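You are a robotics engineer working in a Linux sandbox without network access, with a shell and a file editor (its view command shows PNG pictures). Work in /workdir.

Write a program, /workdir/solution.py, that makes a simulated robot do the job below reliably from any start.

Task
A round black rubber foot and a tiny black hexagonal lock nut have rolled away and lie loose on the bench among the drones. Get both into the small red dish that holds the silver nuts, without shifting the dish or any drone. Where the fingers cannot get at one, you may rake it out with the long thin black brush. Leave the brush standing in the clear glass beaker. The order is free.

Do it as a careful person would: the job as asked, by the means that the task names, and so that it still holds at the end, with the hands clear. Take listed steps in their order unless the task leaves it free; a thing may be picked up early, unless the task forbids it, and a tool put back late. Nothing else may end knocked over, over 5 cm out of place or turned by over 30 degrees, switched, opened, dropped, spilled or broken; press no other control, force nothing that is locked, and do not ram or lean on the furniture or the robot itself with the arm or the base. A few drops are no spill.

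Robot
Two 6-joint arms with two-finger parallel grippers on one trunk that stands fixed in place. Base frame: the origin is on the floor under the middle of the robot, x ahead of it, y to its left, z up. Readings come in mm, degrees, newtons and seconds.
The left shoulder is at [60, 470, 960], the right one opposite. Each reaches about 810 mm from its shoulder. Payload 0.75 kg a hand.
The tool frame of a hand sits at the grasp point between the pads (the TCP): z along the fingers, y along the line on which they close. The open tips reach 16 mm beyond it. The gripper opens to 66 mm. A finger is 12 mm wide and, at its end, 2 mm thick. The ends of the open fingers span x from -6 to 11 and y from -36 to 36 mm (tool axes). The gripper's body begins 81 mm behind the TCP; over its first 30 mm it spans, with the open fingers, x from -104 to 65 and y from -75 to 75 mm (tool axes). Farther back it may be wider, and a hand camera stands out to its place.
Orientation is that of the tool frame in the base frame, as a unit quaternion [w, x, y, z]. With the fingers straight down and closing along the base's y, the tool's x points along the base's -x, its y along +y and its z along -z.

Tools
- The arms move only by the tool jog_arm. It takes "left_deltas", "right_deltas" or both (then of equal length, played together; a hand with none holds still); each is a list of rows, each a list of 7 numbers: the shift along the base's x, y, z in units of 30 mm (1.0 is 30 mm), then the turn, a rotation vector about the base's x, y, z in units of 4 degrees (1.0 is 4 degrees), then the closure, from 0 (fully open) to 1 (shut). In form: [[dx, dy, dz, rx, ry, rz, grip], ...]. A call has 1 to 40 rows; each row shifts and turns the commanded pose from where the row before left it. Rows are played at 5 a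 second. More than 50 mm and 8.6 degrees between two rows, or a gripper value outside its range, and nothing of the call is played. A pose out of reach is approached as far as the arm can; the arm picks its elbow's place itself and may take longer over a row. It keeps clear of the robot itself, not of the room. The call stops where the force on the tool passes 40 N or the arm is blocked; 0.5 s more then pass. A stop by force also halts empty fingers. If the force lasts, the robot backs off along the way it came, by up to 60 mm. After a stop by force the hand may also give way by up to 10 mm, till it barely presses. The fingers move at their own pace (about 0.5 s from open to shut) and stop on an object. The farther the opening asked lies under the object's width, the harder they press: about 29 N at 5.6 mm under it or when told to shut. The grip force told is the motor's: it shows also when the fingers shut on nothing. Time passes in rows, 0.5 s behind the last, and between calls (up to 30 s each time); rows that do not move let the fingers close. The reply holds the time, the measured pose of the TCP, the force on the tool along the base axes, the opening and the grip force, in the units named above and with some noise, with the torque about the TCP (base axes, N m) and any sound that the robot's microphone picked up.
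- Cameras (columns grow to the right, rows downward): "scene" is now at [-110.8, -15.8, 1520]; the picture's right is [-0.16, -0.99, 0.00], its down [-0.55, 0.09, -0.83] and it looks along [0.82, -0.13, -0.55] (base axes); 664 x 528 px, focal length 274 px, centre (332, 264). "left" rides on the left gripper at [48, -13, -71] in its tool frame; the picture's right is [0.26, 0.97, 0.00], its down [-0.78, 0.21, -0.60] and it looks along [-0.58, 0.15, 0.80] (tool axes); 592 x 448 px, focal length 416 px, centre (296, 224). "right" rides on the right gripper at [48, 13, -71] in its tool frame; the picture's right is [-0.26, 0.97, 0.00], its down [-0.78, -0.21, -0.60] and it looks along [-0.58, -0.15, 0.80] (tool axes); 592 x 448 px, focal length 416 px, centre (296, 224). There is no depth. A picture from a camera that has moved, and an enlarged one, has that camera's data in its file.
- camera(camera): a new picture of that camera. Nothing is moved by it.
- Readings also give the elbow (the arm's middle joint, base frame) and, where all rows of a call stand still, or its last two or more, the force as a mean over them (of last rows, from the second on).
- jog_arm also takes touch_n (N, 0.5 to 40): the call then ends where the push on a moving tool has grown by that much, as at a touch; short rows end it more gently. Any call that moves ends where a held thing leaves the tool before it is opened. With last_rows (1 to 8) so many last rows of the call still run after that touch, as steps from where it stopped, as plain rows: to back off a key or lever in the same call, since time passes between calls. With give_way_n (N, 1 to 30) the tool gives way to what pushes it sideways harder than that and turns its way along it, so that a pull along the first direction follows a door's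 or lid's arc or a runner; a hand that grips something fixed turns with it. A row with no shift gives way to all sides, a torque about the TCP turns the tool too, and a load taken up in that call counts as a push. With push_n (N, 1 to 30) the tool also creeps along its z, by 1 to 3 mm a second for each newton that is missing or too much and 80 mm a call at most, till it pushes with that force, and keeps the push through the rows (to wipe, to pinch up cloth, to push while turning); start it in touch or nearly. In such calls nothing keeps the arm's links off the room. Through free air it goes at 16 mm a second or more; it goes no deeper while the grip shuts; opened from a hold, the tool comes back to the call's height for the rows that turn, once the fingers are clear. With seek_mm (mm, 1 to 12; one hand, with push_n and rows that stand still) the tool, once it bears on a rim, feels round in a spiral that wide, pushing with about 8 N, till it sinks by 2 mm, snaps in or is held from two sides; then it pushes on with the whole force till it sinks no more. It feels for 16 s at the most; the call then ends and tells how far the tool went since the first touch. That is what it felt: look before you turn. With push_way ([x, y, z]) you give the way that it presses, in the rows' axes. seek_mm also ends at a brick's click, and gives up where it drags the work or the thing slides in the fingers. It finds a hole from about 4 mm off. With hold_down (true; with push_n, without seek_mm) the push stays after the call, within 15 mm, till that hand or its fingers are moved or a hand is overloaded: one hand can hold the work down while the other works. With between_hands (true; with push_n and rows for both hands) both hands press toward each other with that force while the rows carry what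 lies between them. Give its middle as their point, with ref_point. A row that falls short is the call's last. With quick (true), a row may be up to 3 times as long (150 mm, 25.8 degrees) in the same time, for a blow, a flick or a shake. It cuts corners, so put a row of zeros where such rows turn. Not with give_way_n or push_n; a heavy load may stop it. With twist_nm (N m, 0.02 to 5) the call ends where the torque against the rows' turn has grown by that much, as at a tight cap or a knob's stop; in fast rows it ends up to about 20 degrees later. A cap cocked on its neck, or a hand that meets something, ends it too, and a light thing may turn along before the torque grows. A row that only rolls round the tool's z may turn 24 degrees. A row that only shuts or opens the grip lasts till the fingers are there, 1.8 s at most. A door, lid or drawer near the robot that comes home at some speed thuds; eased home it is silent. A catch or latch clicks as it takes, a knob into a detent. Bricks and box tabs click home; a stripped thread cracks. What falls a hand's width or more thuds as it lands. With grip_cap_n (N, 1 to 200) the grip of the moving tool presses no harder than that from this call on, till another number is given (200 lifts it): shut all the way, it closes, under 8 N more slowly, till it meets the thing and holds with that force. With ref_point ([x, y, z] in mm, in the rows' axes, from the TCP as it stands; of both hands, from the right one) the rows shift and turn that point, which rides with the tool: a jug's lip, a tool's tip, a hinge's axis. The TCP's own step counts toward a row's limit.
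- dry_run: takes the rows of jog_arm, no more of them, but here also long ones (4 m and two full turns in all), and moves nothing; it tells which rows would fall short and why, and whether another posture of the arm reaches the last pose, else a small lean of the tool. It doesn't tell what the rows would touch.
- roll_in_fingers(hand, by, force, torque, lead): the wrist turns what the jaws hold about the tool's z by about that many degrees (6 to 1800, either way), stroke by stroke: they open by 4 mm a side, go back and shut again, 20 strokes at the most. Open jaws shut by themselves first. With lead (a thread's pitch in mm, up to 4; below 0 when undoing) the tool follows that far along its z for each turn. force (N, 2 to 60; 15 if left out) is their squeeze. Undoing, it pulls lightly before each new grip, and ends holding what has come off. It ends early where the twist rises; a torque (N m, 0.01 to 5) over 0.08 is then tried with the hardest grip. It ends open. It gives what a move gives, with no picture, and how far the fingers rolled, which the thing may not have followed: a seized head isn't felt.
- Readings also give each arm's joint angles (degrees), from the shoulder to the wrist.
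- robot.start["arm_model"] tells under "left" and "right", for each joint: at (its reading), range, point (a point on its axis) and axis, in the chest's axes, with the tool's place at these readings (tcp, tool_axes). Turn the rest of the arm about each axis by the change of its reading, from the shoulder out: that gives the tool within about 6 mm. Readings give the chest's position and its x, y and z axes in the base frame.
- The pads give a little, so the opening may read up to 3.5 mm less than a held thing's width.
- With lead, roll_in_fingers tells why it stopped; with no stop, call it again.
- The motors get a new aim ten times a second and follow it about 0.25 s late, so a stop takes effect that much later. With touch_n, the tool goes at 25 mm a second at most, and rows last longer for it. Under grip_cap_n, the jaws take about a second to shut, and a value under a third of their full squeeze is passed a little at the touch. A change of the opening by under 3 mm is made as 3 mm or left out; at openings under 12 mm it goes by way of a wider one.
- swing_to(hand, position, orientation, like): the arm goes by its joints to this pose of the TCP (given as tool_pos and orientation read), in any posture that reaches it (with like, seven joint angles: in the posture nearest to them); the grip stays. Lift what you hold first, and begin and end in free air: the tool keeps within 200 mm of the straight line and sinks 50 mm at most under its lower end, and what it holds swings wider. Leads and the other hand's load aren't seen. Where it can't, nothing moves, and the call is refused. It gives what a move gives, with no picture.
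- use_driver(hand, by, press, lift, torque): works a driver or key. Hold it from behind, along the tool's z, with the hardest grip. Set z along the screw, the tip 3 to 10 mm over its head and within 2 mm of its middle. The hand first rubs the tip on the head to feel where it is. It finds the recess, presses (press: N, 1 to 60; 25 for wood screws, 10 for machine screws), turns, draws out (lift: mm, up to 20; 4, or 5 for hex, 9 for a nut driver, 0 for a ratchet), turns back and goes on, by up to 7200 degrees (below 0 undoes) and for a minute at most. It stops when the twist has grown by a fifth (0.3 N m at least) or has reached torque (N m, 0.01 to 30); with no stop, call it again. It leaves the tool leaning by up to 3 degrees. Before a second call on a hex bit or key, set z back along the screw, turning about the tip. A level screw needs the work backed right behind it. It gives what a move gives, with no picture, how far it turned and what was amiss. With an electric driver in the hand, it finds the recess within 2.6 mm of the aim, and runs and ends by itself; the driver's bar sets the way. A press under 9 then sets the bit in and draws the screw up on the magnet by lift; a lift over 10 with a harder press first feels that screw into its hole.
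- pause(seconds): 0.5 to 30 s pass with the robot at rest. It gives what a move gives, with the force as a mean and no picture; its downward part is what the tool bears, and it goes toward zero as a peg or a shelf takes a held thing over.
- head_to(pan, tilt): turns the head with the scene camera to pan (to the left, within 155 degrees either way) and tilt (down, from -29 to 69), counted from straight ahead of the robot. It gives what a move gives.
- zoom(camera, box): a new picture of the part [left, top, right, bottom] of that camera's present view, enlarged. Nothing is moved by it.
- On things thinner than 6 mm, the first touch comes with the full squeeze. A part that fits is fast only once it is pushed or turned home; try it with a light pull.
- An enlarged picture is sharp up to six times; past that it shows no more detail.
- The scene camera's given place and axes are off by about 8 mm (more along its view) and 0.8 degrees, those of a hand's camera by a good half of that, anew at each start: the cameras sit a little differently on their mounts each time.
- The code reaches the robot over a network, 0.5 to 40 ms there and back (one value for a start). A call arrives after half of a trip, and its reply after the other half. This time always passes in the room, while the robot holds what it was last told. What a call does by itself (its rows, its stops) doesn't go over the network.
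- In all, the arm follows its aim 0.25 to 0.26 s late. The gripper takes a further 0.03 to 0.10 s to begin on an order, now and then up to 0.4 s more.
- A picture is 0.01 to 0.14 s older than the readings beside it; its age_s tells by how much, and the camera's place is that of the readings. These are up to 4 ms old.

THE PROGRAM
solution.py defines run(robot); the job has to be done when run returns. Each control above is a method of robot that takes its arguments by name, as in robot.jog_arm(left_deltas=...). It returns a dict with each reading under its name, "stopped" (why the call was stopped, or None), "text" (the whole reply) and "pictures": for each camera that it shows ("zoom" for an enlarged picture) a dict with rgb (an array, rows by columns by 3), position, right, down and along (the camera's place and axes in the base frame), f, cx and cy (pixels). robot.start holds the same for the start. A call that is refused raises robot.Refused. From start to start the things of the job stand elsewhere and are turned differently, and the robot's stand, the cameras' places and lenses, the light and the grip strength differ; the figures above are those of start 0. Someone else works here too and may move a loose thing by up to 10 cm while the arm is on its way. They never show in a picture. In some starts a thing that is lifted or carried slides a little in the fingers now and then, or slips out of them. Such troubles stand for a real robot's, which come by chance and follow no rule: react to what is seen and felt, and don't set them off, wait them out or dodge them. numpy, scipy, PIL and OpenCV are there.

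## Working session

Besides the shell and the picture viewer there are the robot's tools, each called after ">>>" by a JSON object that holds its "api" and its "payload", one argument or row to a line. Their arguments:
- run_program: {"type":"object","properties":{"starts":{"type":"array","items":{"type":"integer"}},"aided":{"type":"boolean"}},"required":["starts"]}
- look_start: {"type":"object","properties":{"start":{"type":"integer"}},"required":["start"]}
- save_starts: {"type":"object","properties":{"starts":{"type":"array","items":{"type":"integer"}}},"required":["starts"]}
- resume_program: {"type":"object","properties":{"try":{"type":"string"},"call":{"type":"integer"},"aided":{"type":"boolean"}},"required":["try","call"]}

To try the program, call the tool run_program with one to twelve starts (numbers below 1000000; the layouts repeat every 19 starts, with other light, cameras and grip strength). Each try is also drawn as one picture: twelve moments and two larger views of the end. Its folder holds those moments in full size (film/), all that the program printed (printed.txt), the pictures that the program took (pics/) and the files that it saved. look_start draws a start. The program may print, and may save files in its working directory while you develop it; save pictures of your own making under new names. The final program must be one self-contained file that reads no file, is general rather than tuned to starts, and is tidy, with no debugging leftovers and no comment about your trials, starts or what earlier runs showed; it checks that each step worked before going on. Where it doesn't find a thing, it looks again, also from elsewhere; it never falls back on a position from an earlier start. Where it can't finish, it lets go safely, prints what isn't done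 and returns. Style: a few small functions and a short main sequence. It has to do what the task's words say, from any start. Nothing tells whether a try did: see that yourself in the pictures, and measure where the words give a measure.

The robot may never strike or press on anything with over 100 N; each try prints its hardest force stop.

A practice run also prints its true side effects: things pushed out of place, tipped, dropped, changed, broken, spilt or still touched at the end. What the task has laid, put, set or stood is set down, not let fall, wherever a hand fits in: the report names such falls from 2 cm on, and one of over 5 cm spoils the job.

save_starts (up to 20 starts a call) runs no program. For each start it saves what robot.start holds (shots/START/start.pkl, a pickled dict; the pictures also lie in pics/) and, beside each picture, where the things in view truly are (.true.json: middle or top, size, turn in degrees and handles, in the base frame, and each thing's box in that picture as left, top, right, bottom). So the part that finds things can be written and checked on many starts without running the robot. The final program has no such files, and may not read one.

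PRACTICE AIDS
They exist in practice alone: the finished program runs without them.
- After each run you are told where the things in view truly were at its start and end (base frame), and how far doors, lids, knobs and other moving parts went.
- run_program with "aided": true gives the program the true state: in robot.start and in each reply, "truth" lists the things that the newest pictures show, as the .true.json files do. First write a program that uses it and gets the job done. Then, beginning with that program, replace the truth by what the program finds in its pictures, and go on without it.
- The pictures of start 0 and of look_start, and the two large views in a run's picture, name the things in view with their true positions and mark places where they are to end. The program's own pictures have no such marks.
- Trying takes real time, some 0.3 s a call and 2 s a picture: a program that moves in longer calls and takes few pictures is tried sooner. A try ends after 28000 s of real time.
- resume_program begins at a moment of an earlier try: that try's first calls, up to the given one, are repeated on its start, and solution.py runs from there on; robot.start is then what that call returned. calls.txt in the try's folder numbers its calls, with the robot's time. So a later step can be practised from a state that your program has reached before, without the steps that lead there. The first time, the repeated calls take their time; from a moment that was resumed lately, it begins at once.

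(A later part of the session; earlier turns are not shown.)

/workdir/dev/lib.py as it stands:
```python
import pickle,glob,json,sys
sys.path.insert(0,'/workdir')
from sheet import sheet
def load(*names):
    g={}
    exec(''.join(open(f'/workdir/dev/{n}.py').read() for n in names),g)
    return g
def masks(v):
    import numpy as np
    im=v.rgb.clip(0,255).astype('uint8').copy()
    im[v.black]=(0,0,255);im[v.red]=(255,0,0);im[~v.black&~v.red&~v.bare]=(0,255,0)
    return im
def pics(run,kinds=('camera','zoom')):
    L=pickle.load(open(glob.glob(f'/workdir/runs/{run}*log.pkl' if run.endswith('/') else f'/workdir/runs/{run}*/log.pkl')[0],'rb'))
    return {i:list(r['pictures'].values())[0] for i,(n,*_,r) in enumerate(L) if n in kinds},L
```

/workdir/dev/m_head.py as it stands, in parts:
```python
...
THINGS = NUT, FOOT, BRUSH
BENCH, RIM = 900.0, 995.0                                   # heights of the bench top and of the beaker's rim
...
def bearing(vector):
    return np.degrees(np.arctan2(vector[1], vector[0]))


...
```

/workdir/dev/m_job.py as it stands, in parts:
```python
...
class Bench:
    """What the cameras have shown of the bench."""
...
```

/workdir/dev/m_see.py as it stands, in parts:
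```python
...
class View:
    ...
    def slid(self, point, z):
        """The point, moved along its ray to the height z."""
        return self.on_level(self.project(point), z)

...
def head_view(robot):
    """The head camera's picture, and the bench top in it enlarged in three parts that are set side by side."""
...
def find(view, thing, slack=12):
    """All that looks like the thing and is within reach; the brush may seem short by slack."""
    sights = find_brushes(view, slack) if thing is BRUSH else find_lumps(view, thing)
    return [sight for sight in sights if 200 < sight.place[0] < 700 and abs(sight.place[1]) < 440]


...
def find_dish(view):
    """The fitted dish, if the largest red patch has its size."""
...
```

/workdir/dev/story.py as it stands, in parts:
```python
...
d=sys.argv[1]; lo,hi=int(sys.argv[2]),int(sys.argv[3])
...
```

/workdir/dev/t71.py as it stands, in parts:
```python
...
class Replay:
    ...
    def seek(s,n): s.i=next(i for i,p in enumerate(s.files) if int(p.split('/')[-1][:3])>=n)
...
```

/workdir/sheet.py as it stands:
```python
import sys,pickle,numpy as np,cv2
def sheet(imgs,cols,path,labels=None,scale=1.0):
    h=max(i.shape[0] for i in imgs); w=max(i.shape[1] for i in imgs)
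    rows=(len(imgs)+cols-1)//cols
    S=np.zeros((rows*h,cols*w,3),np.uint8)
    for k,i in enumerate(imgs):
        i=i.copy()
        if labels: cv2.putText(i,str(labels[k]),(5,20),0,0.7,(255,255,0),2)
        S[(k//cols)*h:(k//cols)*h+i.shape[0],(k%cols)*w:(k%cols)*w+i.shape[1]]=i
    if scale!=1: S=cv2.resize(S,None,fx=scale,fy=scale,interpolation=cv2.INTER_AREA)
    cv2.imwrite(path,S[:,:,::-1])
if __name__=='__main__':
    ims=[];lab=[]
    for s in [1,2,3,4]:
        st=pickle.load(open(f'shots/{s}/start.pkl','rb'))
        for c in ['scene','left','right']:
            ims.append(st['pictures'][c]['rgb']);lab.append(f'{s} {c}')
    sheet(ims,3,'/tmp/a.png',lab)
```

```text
truly, at the end (base frame, mm): rubber foot middle [551.0, -87.0, 913.0], turned 64.0 degrees; nut dish middle [558.0, -79.0, 911.0], turned 19.0 degrees; lock nut middle [572.0, -69.0, 906.0], turned -19.0 degrees; flux brush middle [617.0, 207.0, 976.0], turned 131.0 degrees; lab beaker middle [614.0, 229.0, 947.0], turned -164.0 degrees; cargo drone tracking ball middle [461.0, -609.0, 1109.0], turned 178.0 degrees; cargo drone tracking ball middle [461.0, -593.0, 1076.0], turned 178.0 degrees; screw-on propeller middle [423.0, -525.0, 1000.0], turned -90.0 degrees; cargo drone motor middle [429.0, -536.0, 987.0], turned to -0.0 degrees (shut 0.0, open 360.0); propeller nut middle [461.0, -518.0, 938.0], turned -90.0 degrees; long-range drone motor middle [461.0, -518.0, 920.0], turned to 0.0 degrees (shut 0.0, open 360.0); propeller nut middle [491.0, -275.0, 938.0], turned -90.0 degrees; long-range drone motor middle [491.0, -275.0, 920.0], turned to 0.0 degrees (shut 0.0, open 360.0); long-range drone middle [584.0, -405.0, 945.0], turned -94.0 degrees; cargo drone middle [539.0, -678.0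, 1000.0], turned 178.0 degrees
truly, parts that move: long-range drone motor turns from 0 (shut) to 360 (open) degrees: 0 at the start, 0 to 0 on the way, 0 at the end; cargo drone motor turns from 0 (shut) to 360 (open) degrees: -0 at the start, -0 to -0 on the way, -0 at the end; long-range drone motor turns from 0 (shut) to 360 (open) degrees: 0 at the start, 0 to 0 on the way, 0 at the end; long-range drone motor turns from 0 (shut) to 360 (open) degrees: 0 at the start, 0 to 0 on the way, 0 at the end; long-range drone motor turns from 0 (shut) to 360 (open) degrees: 0 at the start, 0 to 0 on the way, 0 at the end; training drone motor turns from 0 (shut) to 360 (open) degrees: -0 at the start, -0 to -0 on the way, -0 at the end; scout drone motor turns from 0 (shut) to 360 (open) degrees: -0 at the start, -0 to -0 on the way, -0 at the end; cargo drone motor turns from 0 (shut) to 360 (open) degrees: -0 at the start, -0 to -0 on the way, -0 at the end
Trouble: the lock nut is no longer before the fingers
All done.

start 126: the program ran to its end; ended at 191 s after 157 calls; force stops 0; side effects: none; picture: runs/049_start126/film.png
truly, at the start (base frame, mm): rubber foot middle [335.0, -207.0, 911.0], turned 144.0 degrees; nut dish middle [444.0, -12.0, 911.0], turned -164.0 degrees; lock nut middle [360.0, -313.0, 904.0], turned -70.0 degrees; flux brush middle [347.0, 52.0, 906.0], turned -90.0 degrees; lab beaker middle [442.0, 178.0, 947.0], turned -59.0 degrees; propeller nut middle [391.0, -275.0, 938.0], turned -90.0 degrees; long-range drone motor middle [391.0, -275.0, 920.0], turned to 0.0 degrees (shut 0.0, open 360.0); calibration key middle [605.0, 563.0, 945.0], slid to -0.0 (shut 0.0, open 2.0); propeller middle [531.0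, -241.0, 904.0], turned 157.0 degrees; pitch stick middle [653.0, 571.0, 969.0], turned to 0.0 degrees (shut 0.0, open 24.0); scout drone motor middle [695.0, 359.0, 1059.0], turned to -0.0 degrees (shut 0.0, open 360.0); long-range drone middle [484.0, -405.0, 945.0], turned -94.0 degrees; propeller nut middle [590.0, -286.0, 938.0], turned -90.0 degrees; roll gimbal middle [653.0, 571.0, 936.0], turned to -0.0 degrees (shut 0.0, open 24.0); throttle stick middle [640.0, 659.0, 966.0], turned to -24.0 degrees (shut -24.0, open 24.0); long-range drone motor middle [590.0, -286.0, 920.0], turned to 0.0 degrees (shut 0.0, open 360.0)
truly, at the end (base frame, mm): rubber foot middle [434.0, -14.0, 913.0], turned 144.0 degrees; nut dish middle [444.0, -12.0, 911.0], turned -164.0 degrees; lock nut middle [455.0, -6.0, 906.0], turned 49.0 degrees; flux brush middle [448.0, 154.0, 971.0], turned 109.0 degrees; lab beaker middle [442.0, 178.0, 947.0], turned -59.0 degrees; cargo drone tracking ball middle [361.0, -609.0, 1109.0], turned 178.0 degrees; cargo drone tracking ball middle [361.0, -593.0, 1076.0], turned 178.0 degrees; screw-on propeller middle [323.0, -525.0, 1000.0], turned -90.0 degrees; cargo drone motor middle [329.0, -536.0, 987.0], turned to -0.0 degrees (shut 0.0, open 360.0); propeller nut middle [361.0, -518.0, 938.0], turned -90.0 degrees; long-range drone motor middle [361.0, -518.0, 920.0], turned to 0.0 degrees (shut 0.0, open 360.0); propeller nut middle [391.0, -275.0, 938.0], turned -90.0 degrees; long-range drone motor middle [391.0, -275.0, 920.0], turned to 0.0 degrees (shut 0.0, open 360.0); screw-on propeller middle [535.0, -532.0, 1000.0], turned -90.0 degrees; long-range drone middle [484.0, -405.0, 945.0], turned -94.0 degrees; cargo drone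 motor middle [541.0, -543.0, 987.0], turned to -0.0 degrees (shut 0.0, open 360.0)
truly, parts that move: long-range drone motor turns from 0 (shut) to 360 (open) degrees: 0 at the start, 0 to 0 on the way, 0 at the end; calibration key slides from 0 (shut) to 2 (open) mm: -0 at the start, -0 to -0 on the way, -0 at the end; pitch stick turns from 0 (shut) to 24 (open) degrees: 0 at the start, 0 to 0 on the way, 0 at the end; scout drone motor turns from 0 (shut) to 360 (open) degrees: -0 at the start, -0 to -0 on the way, -0 at the end; roll gimbal turns from 0 (shut) to 24 (open) degrees: -0 at the start, -0 to -0 on the way, -0 at the end; throttle stick turns from -24 (shut) to 24 (open) degrees: -24 at the start, -24 to -24 on the way, -24 at the end; long-range drone motor turns from 0 (shut) to 360 (open) degrees: 0 at the start, 0 to 0 on the way, 0 at the end; cargo drone motor turns from 0 (shut) to 360 (open) degrees: -0 at the start, -0 to -0 on the way, -0 at the end
All done.

start 127: the program ran to its end; ended at 231 s after 181 calls; force stops 0; side effects: none; picture: runs/049_start127/film.png
truly, at the start (base frame, mm): rubber foot middle [326.0, -104.0, 911.0], turned 49.0 degrees; nut dish middle [460.0, 38.0, 911.0], turned -8.0 degrees; flux brush middle [347.0, 152.0, 906.0], turned -90.0 degrees; lab beaker middle [512.0, 404.0, 947.0], turned -37.0 degrees; cargo drone tracking ball middle [362.0, -509.0, 1109.0], turned 178.0 degrees; cargo drone tracking ball middle [361.0, -493.0, 1076.0], turned 178.0 degrees; screw-on propeller middle [323.0, -425.0, 1000.0], turned -90.0 degrees; cargo drone motor middle [329.0, -436.0, 987.0], turned to -0.0 degrees (shut 0.0, open 360.0); propeller nut middle [362.0, -418.0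, 938.0], turned -90.0 degrees; cargo drone middle [439.0, -578.0, 1000.0], turned 178.0 degrees; long-range drone motor middle [362.0, -418.0, 920.0], turned to 0.0 degrees (shut 0.0, open 360.0); screw-on propeller middle [535.0, -432.0, 1000.0], turned -90.0 degrees; screw-on propeller middle [310.0, -720.0, 1000.0], turned -90.0 degrees; cargo drone motor middle [541.0, -443.0, 987.0], turned to -0.0 degrees (shut 0.0, open 360.0); cargo drone tracking ball middle [567.0, -536.0, 1000.0], turned 178.0 degrees; propeller nut middle [552.0, -436.0, 938.0], turned -90.0 degrees
truly, at the end (base frame, mm): rubber foot middle [453.0, 31.0, 913.0], turned 47.0 degrees; nut dish middle [460.0, 37.0, 911.0], turned -7.0 degrees; lock nut middle [476.0, 42.0, 906.0], turned 10.0 degrees; flux brush middle [527.0, 383.0, 972.0], turned 136.0 degrees; lab beaker middle [512.0, 404.0, 947.0], turned -37.0 degrees; cargo drone tracking ball middle [362.0, -509.0, 1109.0], turned 178.0 degrees; cargo drone tracking ball middle [361.0, -493.0, 1076.0], turned 178.0 degrees; screw-on propeller middle [323.0, -425.0, 1000.0], turned -90.0 degrees; cargo drone motor middle [329.0, -436.0, 987.0], turned to -0.0 degrees (shut 0.0, open 360.0); propeller nut middle [362.0, -418.0, 938.0], turned -90.0 degrees; long-range drone motor middle [362.0, -418.0, 920.0], turned to 0.0 degrees (shut 0.0, open 360.0); cargo drone middle [439.0, -578.0, 1000.0], turned 178.0 degrees; screw-on propeller middle [535.0, -432.0, 1000.0], turned -90.0 degrees; screw-on propeller middle [310.0, -720.0, 1000.0], turned -90.0 degrees; cargo drone motor middle [541.0, -443.0, 987.0], turned to -0.0 degrees (shut 0.0, open 360.0); cargo drone motor middle [320.0, -713.0, 987.0], turned to -0.0 degrees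 (shut 0.0, open 360.0)
truly, parts that move: cargo drone motor turns from 0 (shut) to 360 (open) degrees: -0 at the start, -0 to -0 on the way, -0 at the end; long-range drone motor turns from 0 (shut) to 360 (open) degrees: 0 at the start, -5 to 0 on the way, 0 at the end; cargo drone motor turns from 0 (shut) to 360 (open) degrees: -0 at the start, -0 to -0 on the way, -0 at the end; cargo drone motor turns from 0 (shut) to 360 (open) degrees: -0 at the start, -0 to -0 on the way, -0 at the end; long-range drone motor turns from 0 (shut) to 360 (open) degrees: 0 at the start, -5 to 0 on the way, -5 at the end; cargo drone motor turns from 0 (shut) to 360 (open) degrees: -0 at the start, -0 to -0 on the way, -0 at the end; long-range drone motor turns from 0 (shut) to 360 (open) degrees: 0 at the start, 0 to 0 on the way, 0 at the end; long-range drone motor turns from 0 (shut) to 360 (open) degrees: 0 at the start, 0 to 0 on the way, 0 at the end
Trouble: the lock nut is no longer before the fingers
All done.

start 128: the program ran to its end; ended at 196 s after 159 calls; force stops 0; side effects: none; picture: runs/049_start128/film.png
truly, at the start (base frame, mm): rubber foot middle [375.0, -159.0, 911.0], turned -148.0 degrees; nut dish middle [462.0, -17.0, 911.0], turned 26.0 degrees; lock nut middle [360.0, -313.0, 904.0], turned -70.0 degrees; flux brush middle [347.0, 52.0, 906.0], turned -90.0 degrees; lab beaker middle [419.0, 290.0, 947.0], turned 156.0 degrees; propeller nut middle [391.0, -275.0, 938.0], turned -90.0 degrees; long-range drone motor middle [391.0, -275.0, 920.0], turned to 0.0 degrees (shut 0.0, open 360.0); spare nut middle [435.0, -13.0, 906.0], turned 42.0 degrees; spare nut middle [455.0, -1.0, 906.0], turned 75.0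 degrees; propeller middle [532.0, -241.0, 904.0], turned 157.0 degrees; long-range drone middle [485.0, -405.0, 945.0], turned -94.0 degrees; calibration key middle [605.0, 563.0, 945.0], slid to -0.0 (shut 0.0, open 2.0); propeller nut middle [590.0, -286.0, 938.0], turned -90.0 degrees; screw-on propeller middle [323.0, -525.0, 1000.0], turned -90.0 degrees; long-range drone motor middle [590.0, -286.0, 920.0], turned to 0.0 degrees (shut 0.0, open 360.0); cargo drone motor middle [329.0, -536.0, 987.0], turned to -0.0 degrees (shut 0.0, open 360.0)
truly, at the end (base frame, mm): rubber foot middle [454.0, -28.0, 913.0], turned -147.0 degrees; nut dish middle [468.0, -19.0, 911.0], turned 22.0 degrees; lock nut middle [460.0, -12.0, 906.0], turned 124.0 degrees; flux brush middle [424.0, 269.0, 971.0], turned 113.0 degrees; lab beaker middle [419.0, 290.0, 947.0], turned 156.0 degrees; cargo drone tracking ball middle [362.0, -609.0, 1109.0], turned 178.0 degrees; cargo drone tracking ball middle [361.0, -593.0, 1076.0], turned 178.0 degrees; screw-on propeller middle [323.0, -525.0, 1000.0], turned -90.0 degrees; cargo drone motor middle [329.0, -536.0, 987.0], turned to -0.0 degrees (shut 0.0, open 360.0); propeller nut middle [362.0, -518.0, 938.0], turned -90.0 degrees; long-range drone motor middle [362.0, -518.0, 920.0], turned to 0.0 degrees (shut 0.0, open 360.0); propeller nut middle [391.0, -275.0, 938.0], turned -90.0 degrees; long-range drone motor middle [391.0, -275.0, 920.0], turned to 0.0 degrees (shut 0.0, open 360.0); long-range drone middle [485.0, -405.0, 945.0], turned -94.0 degrees; screw-on propeller middle [535.0, -532.0, 1000.0], turned -90.0 degrees; cargo drone motor middle [541.0, -543.0, 987.0], turned to -0.0 degrees (shut 0.0, open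 360.0)
truly, parts that move: long-range drone motor turns from 0 (shut) to 360 (open) degrees: 0 at the start, 0 to 0 on the way, 0 at the end; calibration key slides from 0 (shut) to 2 (open) mm: -0 at the start, -0 to -0 on the way, -0 at the end; long-range drone motor turns from 0 (shut) to 360 (open) degrees: 0 at the start, 0 to 0 on the way, 0 at the end; cargo drone motor turns from 0 (shut) to 360 (open) degrees: -0 at the start, -0 to -0 on the way, -0 at the end; cargo drone motor turns from 0 (shut) to 360 (open) degrees: -0 at the start, -0 to -0 on the way, -0 at the end; long-range drone motor turns from 0 (shut) to 360 (open) degrees: 0 at the start, 0 to 0 on the way, 0 at the end; cargo drone motor turns from 0 (shut) to 360 (open) degrees: -0 at the start, -0 to -0 on the way, -0 at the end; long-range drone motor turns from 0 (shut) to 360 (open) degrees: 0 at the start, 0 to 0 on the way, 0 at the end
Trouble: the brush is no longer before the fingers
All done.

start 129: the program ran to its end; ended at 216 s after 180 calls; force stops 0; side effects: none; picture: runs/049_start129/film.png
truly, at the start (base frame, mm): rubber foot middle [372.0, -36.0, 911.0], turned 43.0 degrees; nut dish middle [480.0, -70.0, 911.0], turned -90.0 degrees; lock nut middle [360.0, -263.0, 904.0], turned -70.0 degrees; flux brush middle [347.0, 102.0, 906.0], turned -90.0 degrees; lab beaker middle [556.0, 158.0, 947.0], turned 157.0 degrees; propeller nut middle [391.0, -225.0, 938.0], turned -90.0 degrees; long-range drone motor middle [391.0, -225.0, 920.0], turned to 0.0 degrees (shut 0.0, open 360.0); spare nut middle [468.0, -91.0, 906.0], turned -84.0 degrees; spare nut middle [494.0, -94.0, 906.0], turned -55.0 degrees; spare nut middle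 [497.0, -71.0, 906.0], turned -41.0 degrees; screw-on propeller middle [323.0, -475.0, 1000.0], turned -90.0 degrees; cargo drone motor middle [329.0, -486.0, 987.0], turned to -0.0 degrees (shut 0.0, open 360.0); long-range drone middle [485.0, -355.0, 945.0], turned -94.0 degrees; propeller middle [532.0, -191.0, 904.0], turned 157.0 degrees; calibration key middle [605.0, 613.0, 945.0], slid to -0.0 (shut 0.0, open 2.0); scout drone motor middle [695.0, 409.0, 1059.0], turned to -0.0 degrees (shut 0.0, open 360.0)
truly, at the end (base frame, mm): rubber foot middle [476.0, -58.0, 913.0], turned 36.0 degrees; nut dish middle [480.0, -70.0, 911.0], turned -90.0 degrees; lock nut middle [481.0, -78.0, 906.0], turned -113.0 degrees; flux brush middle [565.0, 138.0, 971.0], turned 120.0 degrees; lab beaker middle [556.0, 158.0, 947.0], turned 157.0 degrees; cargo drone tracking ball middle [362.0, -559.0, 1109.0], turned 178.0 degrees; cargo drone tracking ball middle [361.0, -543.0, 1076.0], turned 178.0 degrees; screw-on propeller middle [323.0, -475.0, 1000.0], turned -90.0 degrees; cargo drone motor middle [329.0, -486.0, 987.0], turned to -0.0 degrees (shut 0.0, open 360.0); long-range drone motor middle [362.0, -468.0, 920.0], turned to 0.0 degrees (shut 0.0, open 360.0); cargo drone middle [439.0, -628.0, 1000.0], turned 178.0 degrees; screw-on propeller middle [535.0, -482.0, 1000.0], turned -90.0 degrees; cargo drone motor middle [541.0, -493.0, 987.0], turned to -0.0 degrees (shut 0.0, open 360.0); propeller nut middle [391.0, -225.0, 938.0], turned -90.0 degrees; long-range drone middle [485.0, -355.0, 945.0], turned -94.0 degrees; long-range drone motor middle [391.0, -225.0, 920.0], turned to 0.0 degrees (shut 0.0, open 360.0)
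truly, parts that move: long-range drone motor turns from 0 (shut) to 360 (open) degrees: 0 at the start, 0 to 0 on the way, 0 at the end; cargo drone motor turns from 0 (shut) to 360 (open) degrees: -0 at the start, -0 to -0 on the way, -0 at the end; calibration key slides from 0 (shut) to 2 (open) mm: -0 at the start, -0 to -0 on the way, -0 at the end; scout drone motor turns from 0 (shut) to 360 (open) degrees: -0 at the start, -0 to -0 on the way, -0 at the end; long-range drone motor turns from 0 (shut) to 360 (open) degrees: 0 at the start, 0 to 0 on the way, 0 at the end; long-range drone motor turns from 0 (shut) to 360 (open) degrees: 0 at the start, 0 to 0 on the way, 0 at the end; cargo drone motor turns from 0 (shut) to 360 (open) degrees: -0 at the start, -0 to -0 on the way, -0 at the end; cargo drone motor turns from 0 (shut) to 360 (open) degrees: -0 at the start, -0 to -0 on the way, -0 at the end
Trouble: the lock nut is no longer before the fingers
All done.

start 130: the program ran to its end; ended at 194 s after 151 calls; force stops 0; side effects: none; picture: runs/049_start130/film.png
truly, at the start (base frame, mm): rubber foot middle [404.0, 45.0, 911.0], turned 117.0 degrees; nut dish middle [480.0, -20.0, 911.0], turned -90.0 degrees; flux brush middle [347.0, 152.0, 906.0], turned -90.0 degrees; lab beaker middle [419.0, 135.0, 947.0], turned 99.0 degrees; cargo drone tracking ball middle [362.0, -509.0, 1109.0], turned 178.0 degrees; cargo drone tracking ball middle [361.0, -493.0, 1076.0], turned 178.0 degrees; screw-on propeller middle [323.0, -425.0, 1000.0], turned -90.0 degrees; cargo drone motor middle [329.0, -436.0, 987.0], turned to -0.0 degrees (shut 0.0, open 360.0); propeller nut middle [362.0, -418.0, 938.0], turned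 -90.0 degrees; cargo drone middle [439.0, -578.0, 1000.0], turned 178.0 degrees; long-range drone motor middle [362.0, -418.0, 920.0], turned to 0.0 degrees (shut 0.0, open 360.0); screw-on propeller middle [310.0, -720.0, 1000.0], turned -90.0 degrees; screw-on propeller middle [535.0, -432.0, 1000.0], turned -90.0 degrees; cargo drone motor middle [320.0, -713.0, 987.0], turned to -0.0 degrees (shut 0.0, open 360.0); cargo drone motor middle [541.0, -443.0, 987.0], turned to -0.0 degrees (shut 0.0, open 360.0); cargo drone tracking ball middle [567.0, -536.0, 1000.0], turned 178.0 degrees
truly, at the end (base frame, mm): rubber foot middle [480.0, -8.0, 913.0], turned 70.0 degrees; nut dish middle [480.0, -20.0, 911.0], turned -90.0 degrees; lock nut middle [488.0, -31.0, 906.0], turned -149.0 degrees; flux brush middle [418.0, 111.0, 972.0], turned 101.0 degrees; lab beaker middle [421.0, 136.0, 947.0], turned 96.0 degrees; cargo drone tracking ball middle [362.0, -509.0, 1109.0], turned 178.0 degrees; cargo drone tracking ball middle [361.0, -493.0, 1076.0], turned 178.0 degrees; screw-on propeller middle [323.0, -425.0, 1000.0], turned -90.0 degrees; cargo drone motor middle [329.0, -436.0, 987.0], turned to -0.0 degrees (shut 0.0, open 360.0); propeller nut middle [362.0, -418.0, 938.0], turned -90.0 degrees; long-range drone motor middle [362.0, -418.0, 920.0], turned to 0.0 degrees (shut 0.0, open 360.0); cargo drone middle [439.0, -578.0, 1000.0], turned 178.0 degrees; screw-on propeller middle [535.0, -432.0, 1000.0], turned -90.0 degrees; screw-on propeller middle [310.0, -720.0, 1000.0], turned -90.0 degrees; cargo drone motor middle [541.0, -443.0, 987.0], turned to -0.0 degrees (shut 0.0, open 360.0); cargo drone motor middle [320.0, -713.0, 987.0], turned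 to -0.0 degrees (shut 0.0, open 360.0)
truly, parts that move: cargo drone motor turns from 0 (shut) to 360 (open) degrees: -0 at the start, -0 to -0 on the way, -0 at the end; long-range drone motor turns from 0 (shut) to 360 (open) degrees: 0 at the start, 0 to 0 on the way, 0 at the end; cargo drone motor turns from 0 (shut) to 360 (open) degrees: -0 at the start, -0 to -0 on the way, -0 at the end; cargo drone motor turns from 0 (shut) to 360 (open) degrees: -0 at the start, -0 to -0 on the way, -0 at the end; long-range drone motor turns from 0 (shut) to 360 (open) degrees: 0 at the start, 0 to 0 on the way, 0 at the end; long-range drone motor turns from 0 (shut) to 360 (open) degrees: 0 at the start, 0 to 0 on the way, 0 at the end; long-range drone motor turns from 0 (shut) to 360 (open) degrees: 0 at the start, 0 to 0 on the way, 0 at the end; cargo drone motor turns from 0 (shut) to 360 (open) degrees: -0 at the start, -0 to -0 on the way, -0 at the end
Trouble: the rubber foot is no longer before the fingers
All done.

start 131: the program ran to its end; ended at 264 s after 224 calls; force stops 0; side effects: none; picture: runs/049_start131/film.png
truly, at the start (base frame, mm): rubber foot middle [324.0, -52.0, 911.0], turned 154.0 degrees; nut dish middle [447.0, 22.0, 911.0], turned 159.0 degrees; flux brush middle [347.0, 102.0, 906.0], turned -90.0 degrees; lab beaker middle [398.0, 318.0, 947.0], turned -74.0 degrees; cargo drone tracking ball middle [362.0, -559.0, 1109.0], turned 178.0 degrees; cargo drone tracking ball middle [361.0, -543.0, 1076.0], turned 178.0 degrees; screw-on propeller middle [323.0, -475.0, 1000.0], turned -90.0 degrees; cargo drone motor middle [329.0, -486.0, 987.0], turned to -0.0 degrees (shut 0.0, open 360.0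); propeller nut middle [362.0, -468.0, 938.0], turned -90.0 degrees; long-range drone motor middle [362.0, -468.0, 920.0], turned to 0.0 degrees (shut 0.0, open 360.0); cargo drone middle [439.0, -628.0, 1000.0], turned 178.0 degrees; screw-on propeller middle [535.0, -482.0, 1000.0], turned -90.0 degrees; cargo drone motor middle [541.0, -493.0, 987.0], turned to -0.0 degrees (shut 0.0, open 360.0); long-range drone middle [485.0, -355.0, 945.0], turned -94.0 degrees; cargo drone tracking ball middle [567.0, -586.0, 1000.0], turned 178.0 degrees; screw-on propeller middle [310.0, -770.0, 1000.0], turned -90.0 degrees
truly, at the end (base frame, mm): rubber foot middle [461.0, 20.0, 913.0], turned -172.0 degrees; nut dish middle [447.0, 22.0, 911.0], turned 159.0 degrees; lock nut middle [443.0, 34.0, 906.0], turned -32.0 degrees; flux brush middle [408.0, 300.0, 977.0], turned 151.0 degrees; lab beaker middle [397.0, 318.0, 947.0], turned -74.0 degrees; cargo drone tracking ball middle [362.0, -559.0, 1109.0], turned 178.0 degrees; cargo drone tracking ball middle [361.0, -543.0, 1076.0], turned 178.0 degrees; screw-on propeller middle [323.0, -475.0, 1000.0], turned -90.0 degrees; cargo drone motor middle [329.0, -486.0, 987.0], turned to -0.0 degrees (shut 0.0, open 360.0); propeller nut middle [362.0, -468.0, 938.0], turned -90.0 degrees; long-range drone motor middle [362.0, -468.0, 920.0], turned to 0.0 degrees (shut 0.0, open 360.0); cargo drone middle [439.0, -628.0, 1000.0], turned 178.0 degrees; screw-on propeller middle [535.0, -482.0, 1000.0], turned -90.0 degrees; cargo drone motor middle [541.0, -493.0, 987.0], turned to -0.0 degrees (shut 0.0, open 360.0); propeller nut middle [391.0, -225.0, 938.0], turned -90.0 degrees; long-range drone middle [485.0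, -355.0, 945.0], turned -94.0 degrees
truly, parts that move: cargo drone motor turns from 0 (shut) to 360 (open) degrees: -0 at the start, -0 to -0 on the way, -0 at the end; long-range drone motor turns from 0 (shut) to 360 (open) degrees: 0 at the start, 0 to 0 on the way, 0 at the end; cargo drone motor turns from 0 (shut) to 360 (open) degrees: -0 at the start, -0 to -0 on the way, -0 at the end; long-range drone motor turns from 0 (shut) to 360 (open) degrees: 0 at the start, 0 to 0 on the way, 0 at the end; long-range drone motor turns from 0 (shut) to 360 (open) degrees: 0 at the start, 0 to 0 on the way, 0 at the end; cargo drone motor turns from 0 (shut) to 360 (open) degrees: -0 at the start, -0 to -0 on the way, -0 at the end; long-range drone motor turns from 0 (shut) to 360 (open) degrees: 0 at the start, 0 to 0 on the way, 0 at the end; box clasp turns from 0 (shut) to 120 (open) degrees: 0 at the start, 0 to 0 on the way, 0 at the end
Trouble: the lock nut is no longer before the fingers
Trouble: the dish is not where it was seen
All done.

start 132: the program ran to its end; ended at 206 s after 167 calls; force stops 0; side effects: none; picture: runs/049_start132/film.png
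truly, at the start (base frame, mm): rubber foot middle [363.0, -22.0, 911.0], turned 38.0 degrees; nut dish middle [390.0, 81.0, 911.0], turned -89.0 degrees; flux brush middle [297.0, 202.0, 906.0], turned -90.0 degrees; lab beaker middle [418.0, 295.0, 947.0], turned -112.0 degrees; cargo drone tracking ball middle [312.0, -459.0, 1109.0], turned 178.0 degrees; cargo drone tracking ball middle [311.0, -443.0, 1076.0], turned 178.0 degrees; screw-on propeller middle [273.0, -375.0, 1000.0], turned -90.0 degrees; cargo drone motor middle [279.0, -386.0, 987.0], turned to -0.0 degrees (shut 0.0, open 360.0); cargo drone middle [389.0, -528.0, 1000.0], turned 178.0 degrees; screw-on propeller middle [260.0, -670.0, 1000.0], turned -90.0 degrees; screw-on propeller middle [485.0, -382.0, 1000.0], turned -90.0 degrees; long-range drone motor middle [312.0, -368.0, 920.0], turned to 0.0 degrees (shut 0.0, open 360.0); cargo drone motor middle [491.0, -393.0, 987.0], turned to -0.0 degrees (shut 0.0, open 360.0); cargo drone tracking ball middle [517.0, -486.0, 1000.0], turned 178.0 degrees; spare nut middle [373.0, 109.0, 906.0], turned -70.0 degrees; spare nut middle [371.0, 82.0, 906.0], turned -66.0 degrees
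truly, at the end (base frame, mm): rubber foot middle [387.0, 92.0, 913.0], turned 93.0 degrees; nut dish middle [390.0, 81.0, 911.0], turned -89.0 degrees; lock nut middle [397.0, 69.0, 906.0], turned -22.0 degrees; flux brush middle [421.0, 273.0, 977.0], turned 139.0 degrees; lab beaker middle [418.0, 295.0, 947.0], turned -112.0 degrees; cargo drone tracking ball middle [312.0, -459.0, 1109.0], turned 178.0 degrees; cargo drone tracking ball middle [311.0, -443.0, 1076.0], turned 178.0 degrees; screw-on propeller middle [273.0, -375.0, 1000.0], turned -90.0 degrees; cargo drone motor middle [279.0, -386.0, 987.0], turned to -0.0 degrees (shut 0.0, open 360.0); cargo drone middle [389.0, -528.0, 1000.0], turned 178.0 degrees; long-range drone motor middle [312.0, -368.0, 920.0], turned to 0.0 degrees (shut 0.0, open 360.0); screw-on propeller middle [260.0, -670.0, 1000.0], turned -90.0 degrees; screw-on propeller middle [485.0, -382.0, 1000.0], turned -90.0 degrees; cargo drone motor middle [270.0, -663.0, 987.0], turned to -0.0 degrees (shut 0.0, open 360.0); cargo drone motor middle [491.0, -393.0, 987.0], turned to -0.0 degrees (shut 0.0, open 360.0); cargo drone tracking ball middle [517.0, -486.0, 1000.0], turned 178.0 degrees
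truly, parts that move: cargo drone motor turns from 0 (shut) to 360 (open) degrees: -0 at the start, -0 to -0 on the way, -0 at the end; long-range drone motor turns from 0 (shut) to 360 (open) degrees: 0 at the start, 0 to 0 on the way, 0 at the end; cargo drone motor turns from 0 (shut) to 360 (open) degrees: -0 at the start, -0 to -0 on the way, -0 at the end; long-range drone motor turns from 0 (shut) to 360 (open) degrees: 0 at the start, 0 to 0 on the way, 0 at the end; long-range drone motor turns from 0 (shut) to 360 (open) degrees: 0 at the start, 0 to 0 on the way, 0 at the end; cargo drone motor turns from 0 (shut) to 360 (open) degrees: -0 at the start, -0 to -0 on the way, -0 at the end; long-range drone motor turns from 0 (shut) to 360 (open) degrees: 0 at the start, 0 to 0 on the way, 0 at the end; long-range drone motor turns from 0 (shut) to 360 (open) degrees: 0 at the start, 0 to 0 on the way, 0 at the end
All done.

start 133: the program ran to its end; ended at 207 s after 164 calls; force stops 0; side effects: none; picture: runs/049_start133/film.png
truly, at the start (base frame, mm): rubber foot middle [480.0, -165.0, 911.0], turned -97.0 degrees; nut dish middle [513.0, -24.0, 911.0], turned 171.0 degrees; lock nut middle [410.0, -263.0, 904.0], turned -70.0 degrees; flux brush middle [397.0, 102.0, 906.0], turned -90.0 degrees; lab beaker middle [582.0, 111.0, 947.0], turned -136.0 degrees; propeller nut middle [441.0, -225.0, 938.0], turned -90.0 degrees; long-range drone motor middle [441.0, -225.0, 920.0], turned to 0.0 degrees (shut 0.0, open 360.0); screw-on propeller middle [373.0, -475.0, 1000.0], turned -90.0 degrees; cargo drone motor middle [379.0, -486.0, 987.0], turned to -0.0 degrees (shut 0.0, open 360.0); long-range drone middle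 [535.0, -355.0, 945.0], turned -94.0 degrees; cargo drone tracking ball middle [411.0, -543.0, 1076.0], turned 178.0 degrees; propeller nut middle [412.0, -468.0, 938.0], turned -90.0 degrees; cargo drone tracking ball middle [412.0, -559.0, 1109.0], turned 178.0 degrees; long-range drone motor middle [412.0, -468.0, 920.0], turned to 0.0 degrees (shut 0.0, open 360.0); propeller middle [582.0, -191.0, 904.0], turned 157.0 degrees; propeller nut middle [640.0, -236.0, 938.0], turned -90.0 degrees
truly, at the end (base frame, mm): rubber foot middle [525.0, -26.0, 913.0], turned -89.0 degrees; nut dish middle [513.0, -24.0, 911.0], turned 171.0 degrees; lock nut middle [507.0, -21.0, 906.0], turned 37.0 degrees; flux brush middle [583.0, 89.0, 976.0], turned 115.0 degrees; lab beaker middle [582.0, 111.0, 947.0], turned -136.0 degrees; cargo drone tracking ball middle [412.0, -559.0, 1109.0], turned 178.0 degrees; cargo drone tracking ball middle [411.0, -543.0, 1076.0], turned 178.0 degrees; screw-on propeller middle [373.0, -475.0, 1000.0], turned -90.0 degrees; cargo drone motor middle [379.0, -486.0, 987.0], turned to -0.0 degrees (shut 0.0, open 360.0); propeller nut middle [412.0, -468.0, 938.0], turned -90.0 degrees; long-range drone motor middle [412.0, -468.0, 920.0], turned to 0.0 degrees (shut 0.0, open 360.0); cargo drone middle [489.0, -628.0, 1000.0], turned 178.0 degrees; propeller nut middle [441.0, -225.0, 938.0], turned -90.0 degrees; screw-on propeller middle [585.0, -482.0, 1000.0], turned -90.0 degrees; cargo drone motor middle [591.0, -493.0, 987.0], turned to -0.0 degrees (shut 0.0, open 360.0); long-range drone motor middle [441.0, -225.0, 920.0], turned to 0.0 degrees (shut 0.0, open 360.0)
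truly, parts that move: long-range drone motor turns from 0 (shut) to 360 (open) degrees: 0 at the start, 0 to 0 on the way, 0 at the end; cargo drone motor turns from 0 (shut) to 360 (open) degrees: -0 at the start, -0 to -0 on the way, -0 at the end; long-range drone motor turns from 0 (shut) to 360 (open) degrees: 0 at the start, 0 to 0 on the way, 0 at the end; cargo drone motor turns from 0 (shut) to 360 (open) degrees: -0 at the start, -0 to -0 on the way, -0 at the end; cargo drone motor turns from 0 (shut) to 360 (open) degrees: -0 at the start, -0 to -0 on the way, -0 at the end; long-range drone motor turns from 0 (shut) to 360 (open) degrees: 0 at the start, 0 to 0 on the way, 0 at the end; training drone motor turns from 0 (shut) to 360 (open) degrees: -0 at the start, -0 to -0 on the way, -0 at the end; scout drone motor turns from 0 (shut) to 360 (open) degrees: -0 at the start, -0 to -0 on the way, -0 at the end
Trouble: the brush is no longer before the fingers
All done.
```

```bash
cd /workdir; mkdir -p dev/bak49; cp dev/m_*.py dev/bak49/; cat dev/story.py; ls runs/049_start128/pics | grep png | tr '\n' ' '; echo; cut -c1-150 runs/049_start128/calls.txt | sed -n 1,125p
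```

```text
import glob,cv2,numpy as np,sys
sys.path.insert(0,'/workdir')
from sheet import sheet
d=sys.argv[1]; lo,hi=int(sys.argv[2]),int(sys.argv[3])
z=[p for p in sorted(glob.glob(d+'/pics/*.png'))[3:] if 'scene' not in p]
names=[p.split('/')[-1][:-4] for p in z]
keep=[i for i,n in enumerate(names) if lo<=int(n[:3])<=hi and ('zoom' not in n or (i>=3 and all('zoom' in m for m in names[i-3:i])))]
sheet([cv2.imread(z[i])[:448,:592,::-1] for i in keep],5,'/tmp/a.png',[names[i] for i in keep],0.6)
000_left.png 000_right.png 000_scene.png 007_scene.png 008_zoom.png 009_zoom.png 010_zoom.png 011_zoom.png 015_right.png 017_right.png 031_right.png 037_right.png 044_right.png 046_right.png 058_scene.png 059_zoom.png 060_zoom.png 061_zoom.png 062_zoom.png 066_right.png 068_right.png 081_right.png 088_right.png 094_right.png 097_right.png 110_scene.png 111_zoom.png 112_zoom.png 113_zoom.png 114_zoom.png 117_left.png 120_left.png 125_scene.png 126_zoom.png 127_zoom.png 128_zoom.png 129_zoom.png 132_left.png 135_left.png 157_zoom.png 180_scene.png 181_zoom.png 182_zoom.png 183_zoom.png 184_zoom.png 
1 2.0 s jog_arm
2 2.7 s swing_to
3 5.4 s jog_arm
4 6.2 s swing_to
5 7.2 s head_to
6 7.2 s camera
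7 7.3 s zoom
8 7.3 s zoom
9 7.3 s zoom
10 8.1 s zoom
11 12.6 s jog_arm
12 13.7 s jog_arm
13 13.7 s camera
14 16.9 s jog_arm
15 16.9 s camera
16 19.3 s jog_arm
17 20.6 s jog_arm
18 21.5 s jog_arm
19 22.4 s jog_arm
20 23.3 s jog_arm
21 24.2 s jog_arm
22 25.1 s jog_arm
23 26.1 s jog_arm
24 27.0 s jog_arm
25 27.9 s jog_arm
26 28.8 s jog_arm
27 28.8 s camera
28 31.2 s jog_arm
29 32.1 s jog_arm
30 33.6 s jog_arm
31 34.5 s jog_arm
32 34.5 s camera
33 37.9 s jog_arm
34 38.8 s jog_arm
35 40.5 s jog_arm
36 47.1 s jog_arm
37 47.1 s camera
38 48.2 s jog_arm
39 48.2 s camera
40 50.0 s jog_arm
41 51.4 s jog_arm
42 52.5 s jog_arm
43 53.4 s jog_arm
44 54.3 s jog_arm
45 56.2 s jog_arm
46 57.9 s jog_arm
47 62.0 s jog_arm
48 62.8 s swing_to
49 62.8 s camera
50 62.8 s zoom
51 62.9 s zoom
52 62.9 s zoom
53 63.4 s zoom
54 66.8 s jog_arm
55 68.2 s jog_arm
56 68.2 s camera
57 71.4 s jog_arm
58 71.4 s camera
59 74.0 s jog_arm
60 74.9 s jog_arm
61 76.2 s jog_arm
62 77.1 s jog_arm
63 78.0 s jog_arm
64 79.0 s jog_arm
65 79.9 s jog_arm
66 80.8 s jog_arm
67 81.7 s jog_arm
68 82.6 s jog_arm
69 82.6 s camera
70 85.0 s jog_arm
71 86.1 s jog_arm
72 87.4 s jog_arm
73 88.3 s jog_arm
74 89.3 s jog_arm
75 89.3 s camera
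76 92.7 s jog_arm
77 93.6 s jog_arm
78 95.1 s jog_arm
79 97.3 s jog_arm
80 97.3 s camera
81 98.5 s jog_arm
82 98.5 s camera
83 100.0 s jog_arm
84 101.4 s jog_arm
85 102.7 s jog_arm
86 103.6 s jog_arm
87 104.5 s jog_arm
88 105.6 s jog_arm
89 107.5 s jog_arm
90 109.2 s jog_arm
91 113.3 s jog_arm
92 114.1 s swing_to
93 114.1 s camera
94 114.2 s zoom
95 114.2 s zoom
96 114.2 s zoom
97 114.6 s zoom
98 118.7 s jog_arm
99 120.0 s jog_arm
100 120.0 s camera
101 122.9 s jog_arm
102 122.9 s camera
103 125.5 s jog_arm
104 128.8 s jog_arm
105 129.6 s swing_to
106 129.6 s camera
107 129.6 s zoom
108 129.7 s zoom
109 129.7 s zoom
110 130.0 s zoom
111 134.3 s jog_arm
112 135.7 s jog_arm
113 135.7 s camera
114 138.8 s jog_arm
115 138.8 s camera
116 141.4 s jog_arm
117 142.8 s jog_arm
118 143.7 s jog_arm
119 144.6 s jog_arm
120 145.5 s jog_arm
121 146.4 s jog_arm
122 147.3 s jog_arm
123 148.2 s jog_arm
124 149.1 s jog_arm
125 150.1 s jog_arm
```

View /workdir/runs/049_start128/film.png

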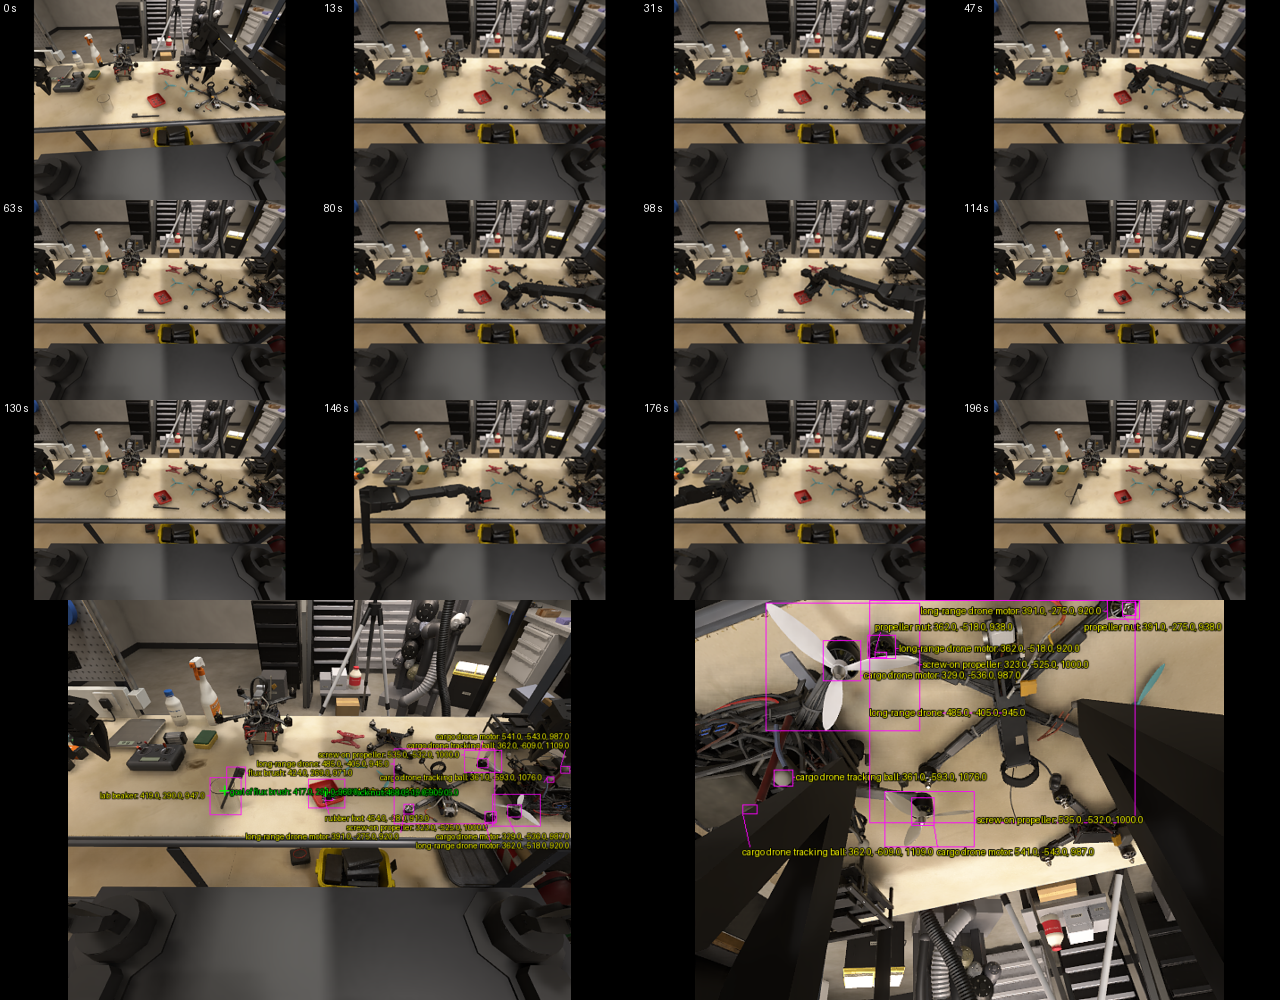

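```bash
cd /workdir/dev; cat t71.py; cat > t90.py <<'EOF'
from t71 import *
import sys
for run in sys.argv[1:]:
    r=Replay(run);b=Bench(r)
    scenes=[int(p.split('/')[-1][:3]) for p in r.files[3:] if 'scene' in p]
    for n in scenes:
        r.seek(n);whole,v=head_view(r);d=find_dish(v)
        print(run,n,v.slid(d.middle,BENCH),round(bearing(d.rot[:,0]),1),[(t.name,[(s.place[:2].round(),s.heading and round(s.heading)) for s in find(v,t)]) for t in THINGS])
EOF
python t90.py 049_start128 049_start124 049_start127; cd ..; python dev/story.py runs/049_start128 44 160
```

```text
from lib import *
import numpy as np,cv2,json,glob,pickle
np.set_printoptions(suppress=True,precision=1,linewidth=200)
G=load('m_head','m_see','m_arm','m_job');globals().update(G)
def picture(p):
    d=json.load(open(p[:-4]+'.json'));d['rgb']=cv2.imread(p)[:,:,::-1].copy();return d
class Replay:
    def __init__(s,run):
        s.files=sorted(glob.glob(f'/workdir/runs/{run}/pics/*.png'));s.i=3
        s.start=pickle.load(open('/workdir/shots/1/start.pkl','rb'))
    def seek(s,n): s.i=next(i for i,p in enumerate(s.files) if int(p.split('/')[-1][:3])>=n)
    def nxt(s,**k):
        p=s.files[s.i];s.i+=1;return {'pictures':{p[:-4].split('_')[-1]:picture(p)}}
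    camera=zoom=nxt
    def head_to(s,**k): pass
if __name__=='__main__':
    r=Replay('046_start116');b=Bench(r);print([(t.name[0],s[:2]) for t,s in b.contents],b.dish.seen)
    r.seek(85);b.lifted={NUT};b.released={NUT};b.survey();print([(t.name[0],s[:2]) for t,s in b.contents],b.dish.seen,b.placed,free_spots(b,FOOT),bearing(b.dish.rot[:,0]))
    r=Replay('046_start114');b=Bench(r);hands=[Hand(r,s) for s in('left','right')]
    for n in (7,59):
        r.seek(n);b.survey();s=b.sights[NUT][0];h,rot=plan_lump(hands,b,NUT,s);print(s.place,h.side,heading_of(rot),tilt_of(rot))
        ob=b.obstacles(s.view,s.place,s.outline)
        for tw in (0,-25,25):
            R=turn('z',tw)@rot;print(tw,[round(crowding(ob,grasp_pose(NUT,s.place,R),R,o),1) for o in (31,24)],round(h.margin(grasp_pose(NUT,s.place,R),R)))
        b.tried.append((s.place,rot))
    pts=ob.data;im=np.full((600,600,3),255,np.uint8)
    for p in pts[np.argsort(pts[:,2])]:
        c=int((p[2]-900)*2.8);cv2.circle(im,(int(300-(p[1]-s.place[1])*3),int(300-(p[0]-s.place[0])*3)),4,(c,0,255-c),-1)
    cv2.circle(im,(300,300),15,(0,160,0),2)
    u,v=s.view.project(s.place).astype(int)
    sheet([im,cv2.resize(s.view.rgb[v-150:v+150,u-150:u+150].clip(0,255).astype('uint8'),None,fx=2,fy=2)],2,'/tmp/a.png')
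049_start128 7 [450.8 -18.3 900. ] 26.5 [('lock nut', [(array([ 349., -308.]), None)]), ('rubber foot', [(array([ 367., -159.]), None)]), ('brush', [(array([331.,  98.]), -91)])]
049_start128 58 [450.8 -18.3 900. ] 26.6 [('lock nut', []), ('rubber foot', [(array([ 366., -159.]), None)]), ('brush', [(array([331.,  98.]), -91)])]
049_start128 110 [450.8 -18.2 900. ] 26.4 [('lock nut', []), ('rubber foot', []), ('brush', [(array([331.,  98.]), -91)])]
049_start128 125 [450.8 -18.2 900. ] 26.7 [('lock nut', []), ('rubber foot', []), ('brush', [(array([372.,   9.]), -96)])]
049_start128 180 [457.2 -19.8 900. ] 22.8 [('lock nut', []), ('rubber foot', []), ('brush', [])]
049_start124 7 [523.9  10.6 900. ] 75.5 [('lock nut', [(array([ 410., -242.]), None)]), ('rubber foot', [(array([416., -69.]), None)]), ('brush', [(array([399., 168.]), -92)])]
049_start124 22 [523.9  10.6 900. ] 75.5 [('lock nut', [(array([ 392., -172.]), None)]), ('rubber foot', [(array([416., -69.]), None)]), ('brush', [(array([399., 168.]), -92)])]
049_start124 86 [524.   10.6 900. ] 75.5 [('lock nut', []), ('rubber foot', [(array([416., -69.]), None)]), ('brush', [(array([399., 168.]), -92)])]
049_start124 138 [525.3  12.5 900. ] 76.3 [('lock nut', []), ('rubber foot', []), ('brush', [(array([399., 168.]), -92)])]
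049_start124 198 [525.3  12.5 900. ] 76.3 [('lock nut', []), ('rubber foot', []), ('brush', [])]
049_start127 7 [484.6  37.7 900. ] 172.5 [('lock nut', [(array([ 384., -218.]), None)]), ('rubber foot', [(array([ 350., -108.]), None)]), ('brush', [(array([362., 203.]), -91)])]
049_start127 32 [484.6  37.7 900. ] 172.5 [('lock nut', [(array([ 374., -167.]), None)]), ('rubber foot', [(array([ 350., -108.]), None)]), ('brush', [(array([362., 203.]), -91)])]
049_start127 90 [484.7  37.6 900. ] 172.5 [('lock nut', []), ('rubber foot', [(array([ 350., -108.]), None)]), ('brush', [(array([362., 203.]), -91)])]
049_start127 157 [484.9  36.8 900. ] 172.7 [('lock nut', []), ('rubber foot', []), ('brush', [(array([362., 203.]), -91)])]
049_start127 206 [484.9  36.8 900. ] 172.7 [('lock nut', []), ('rubber foot', []), ('brush', [])]
```

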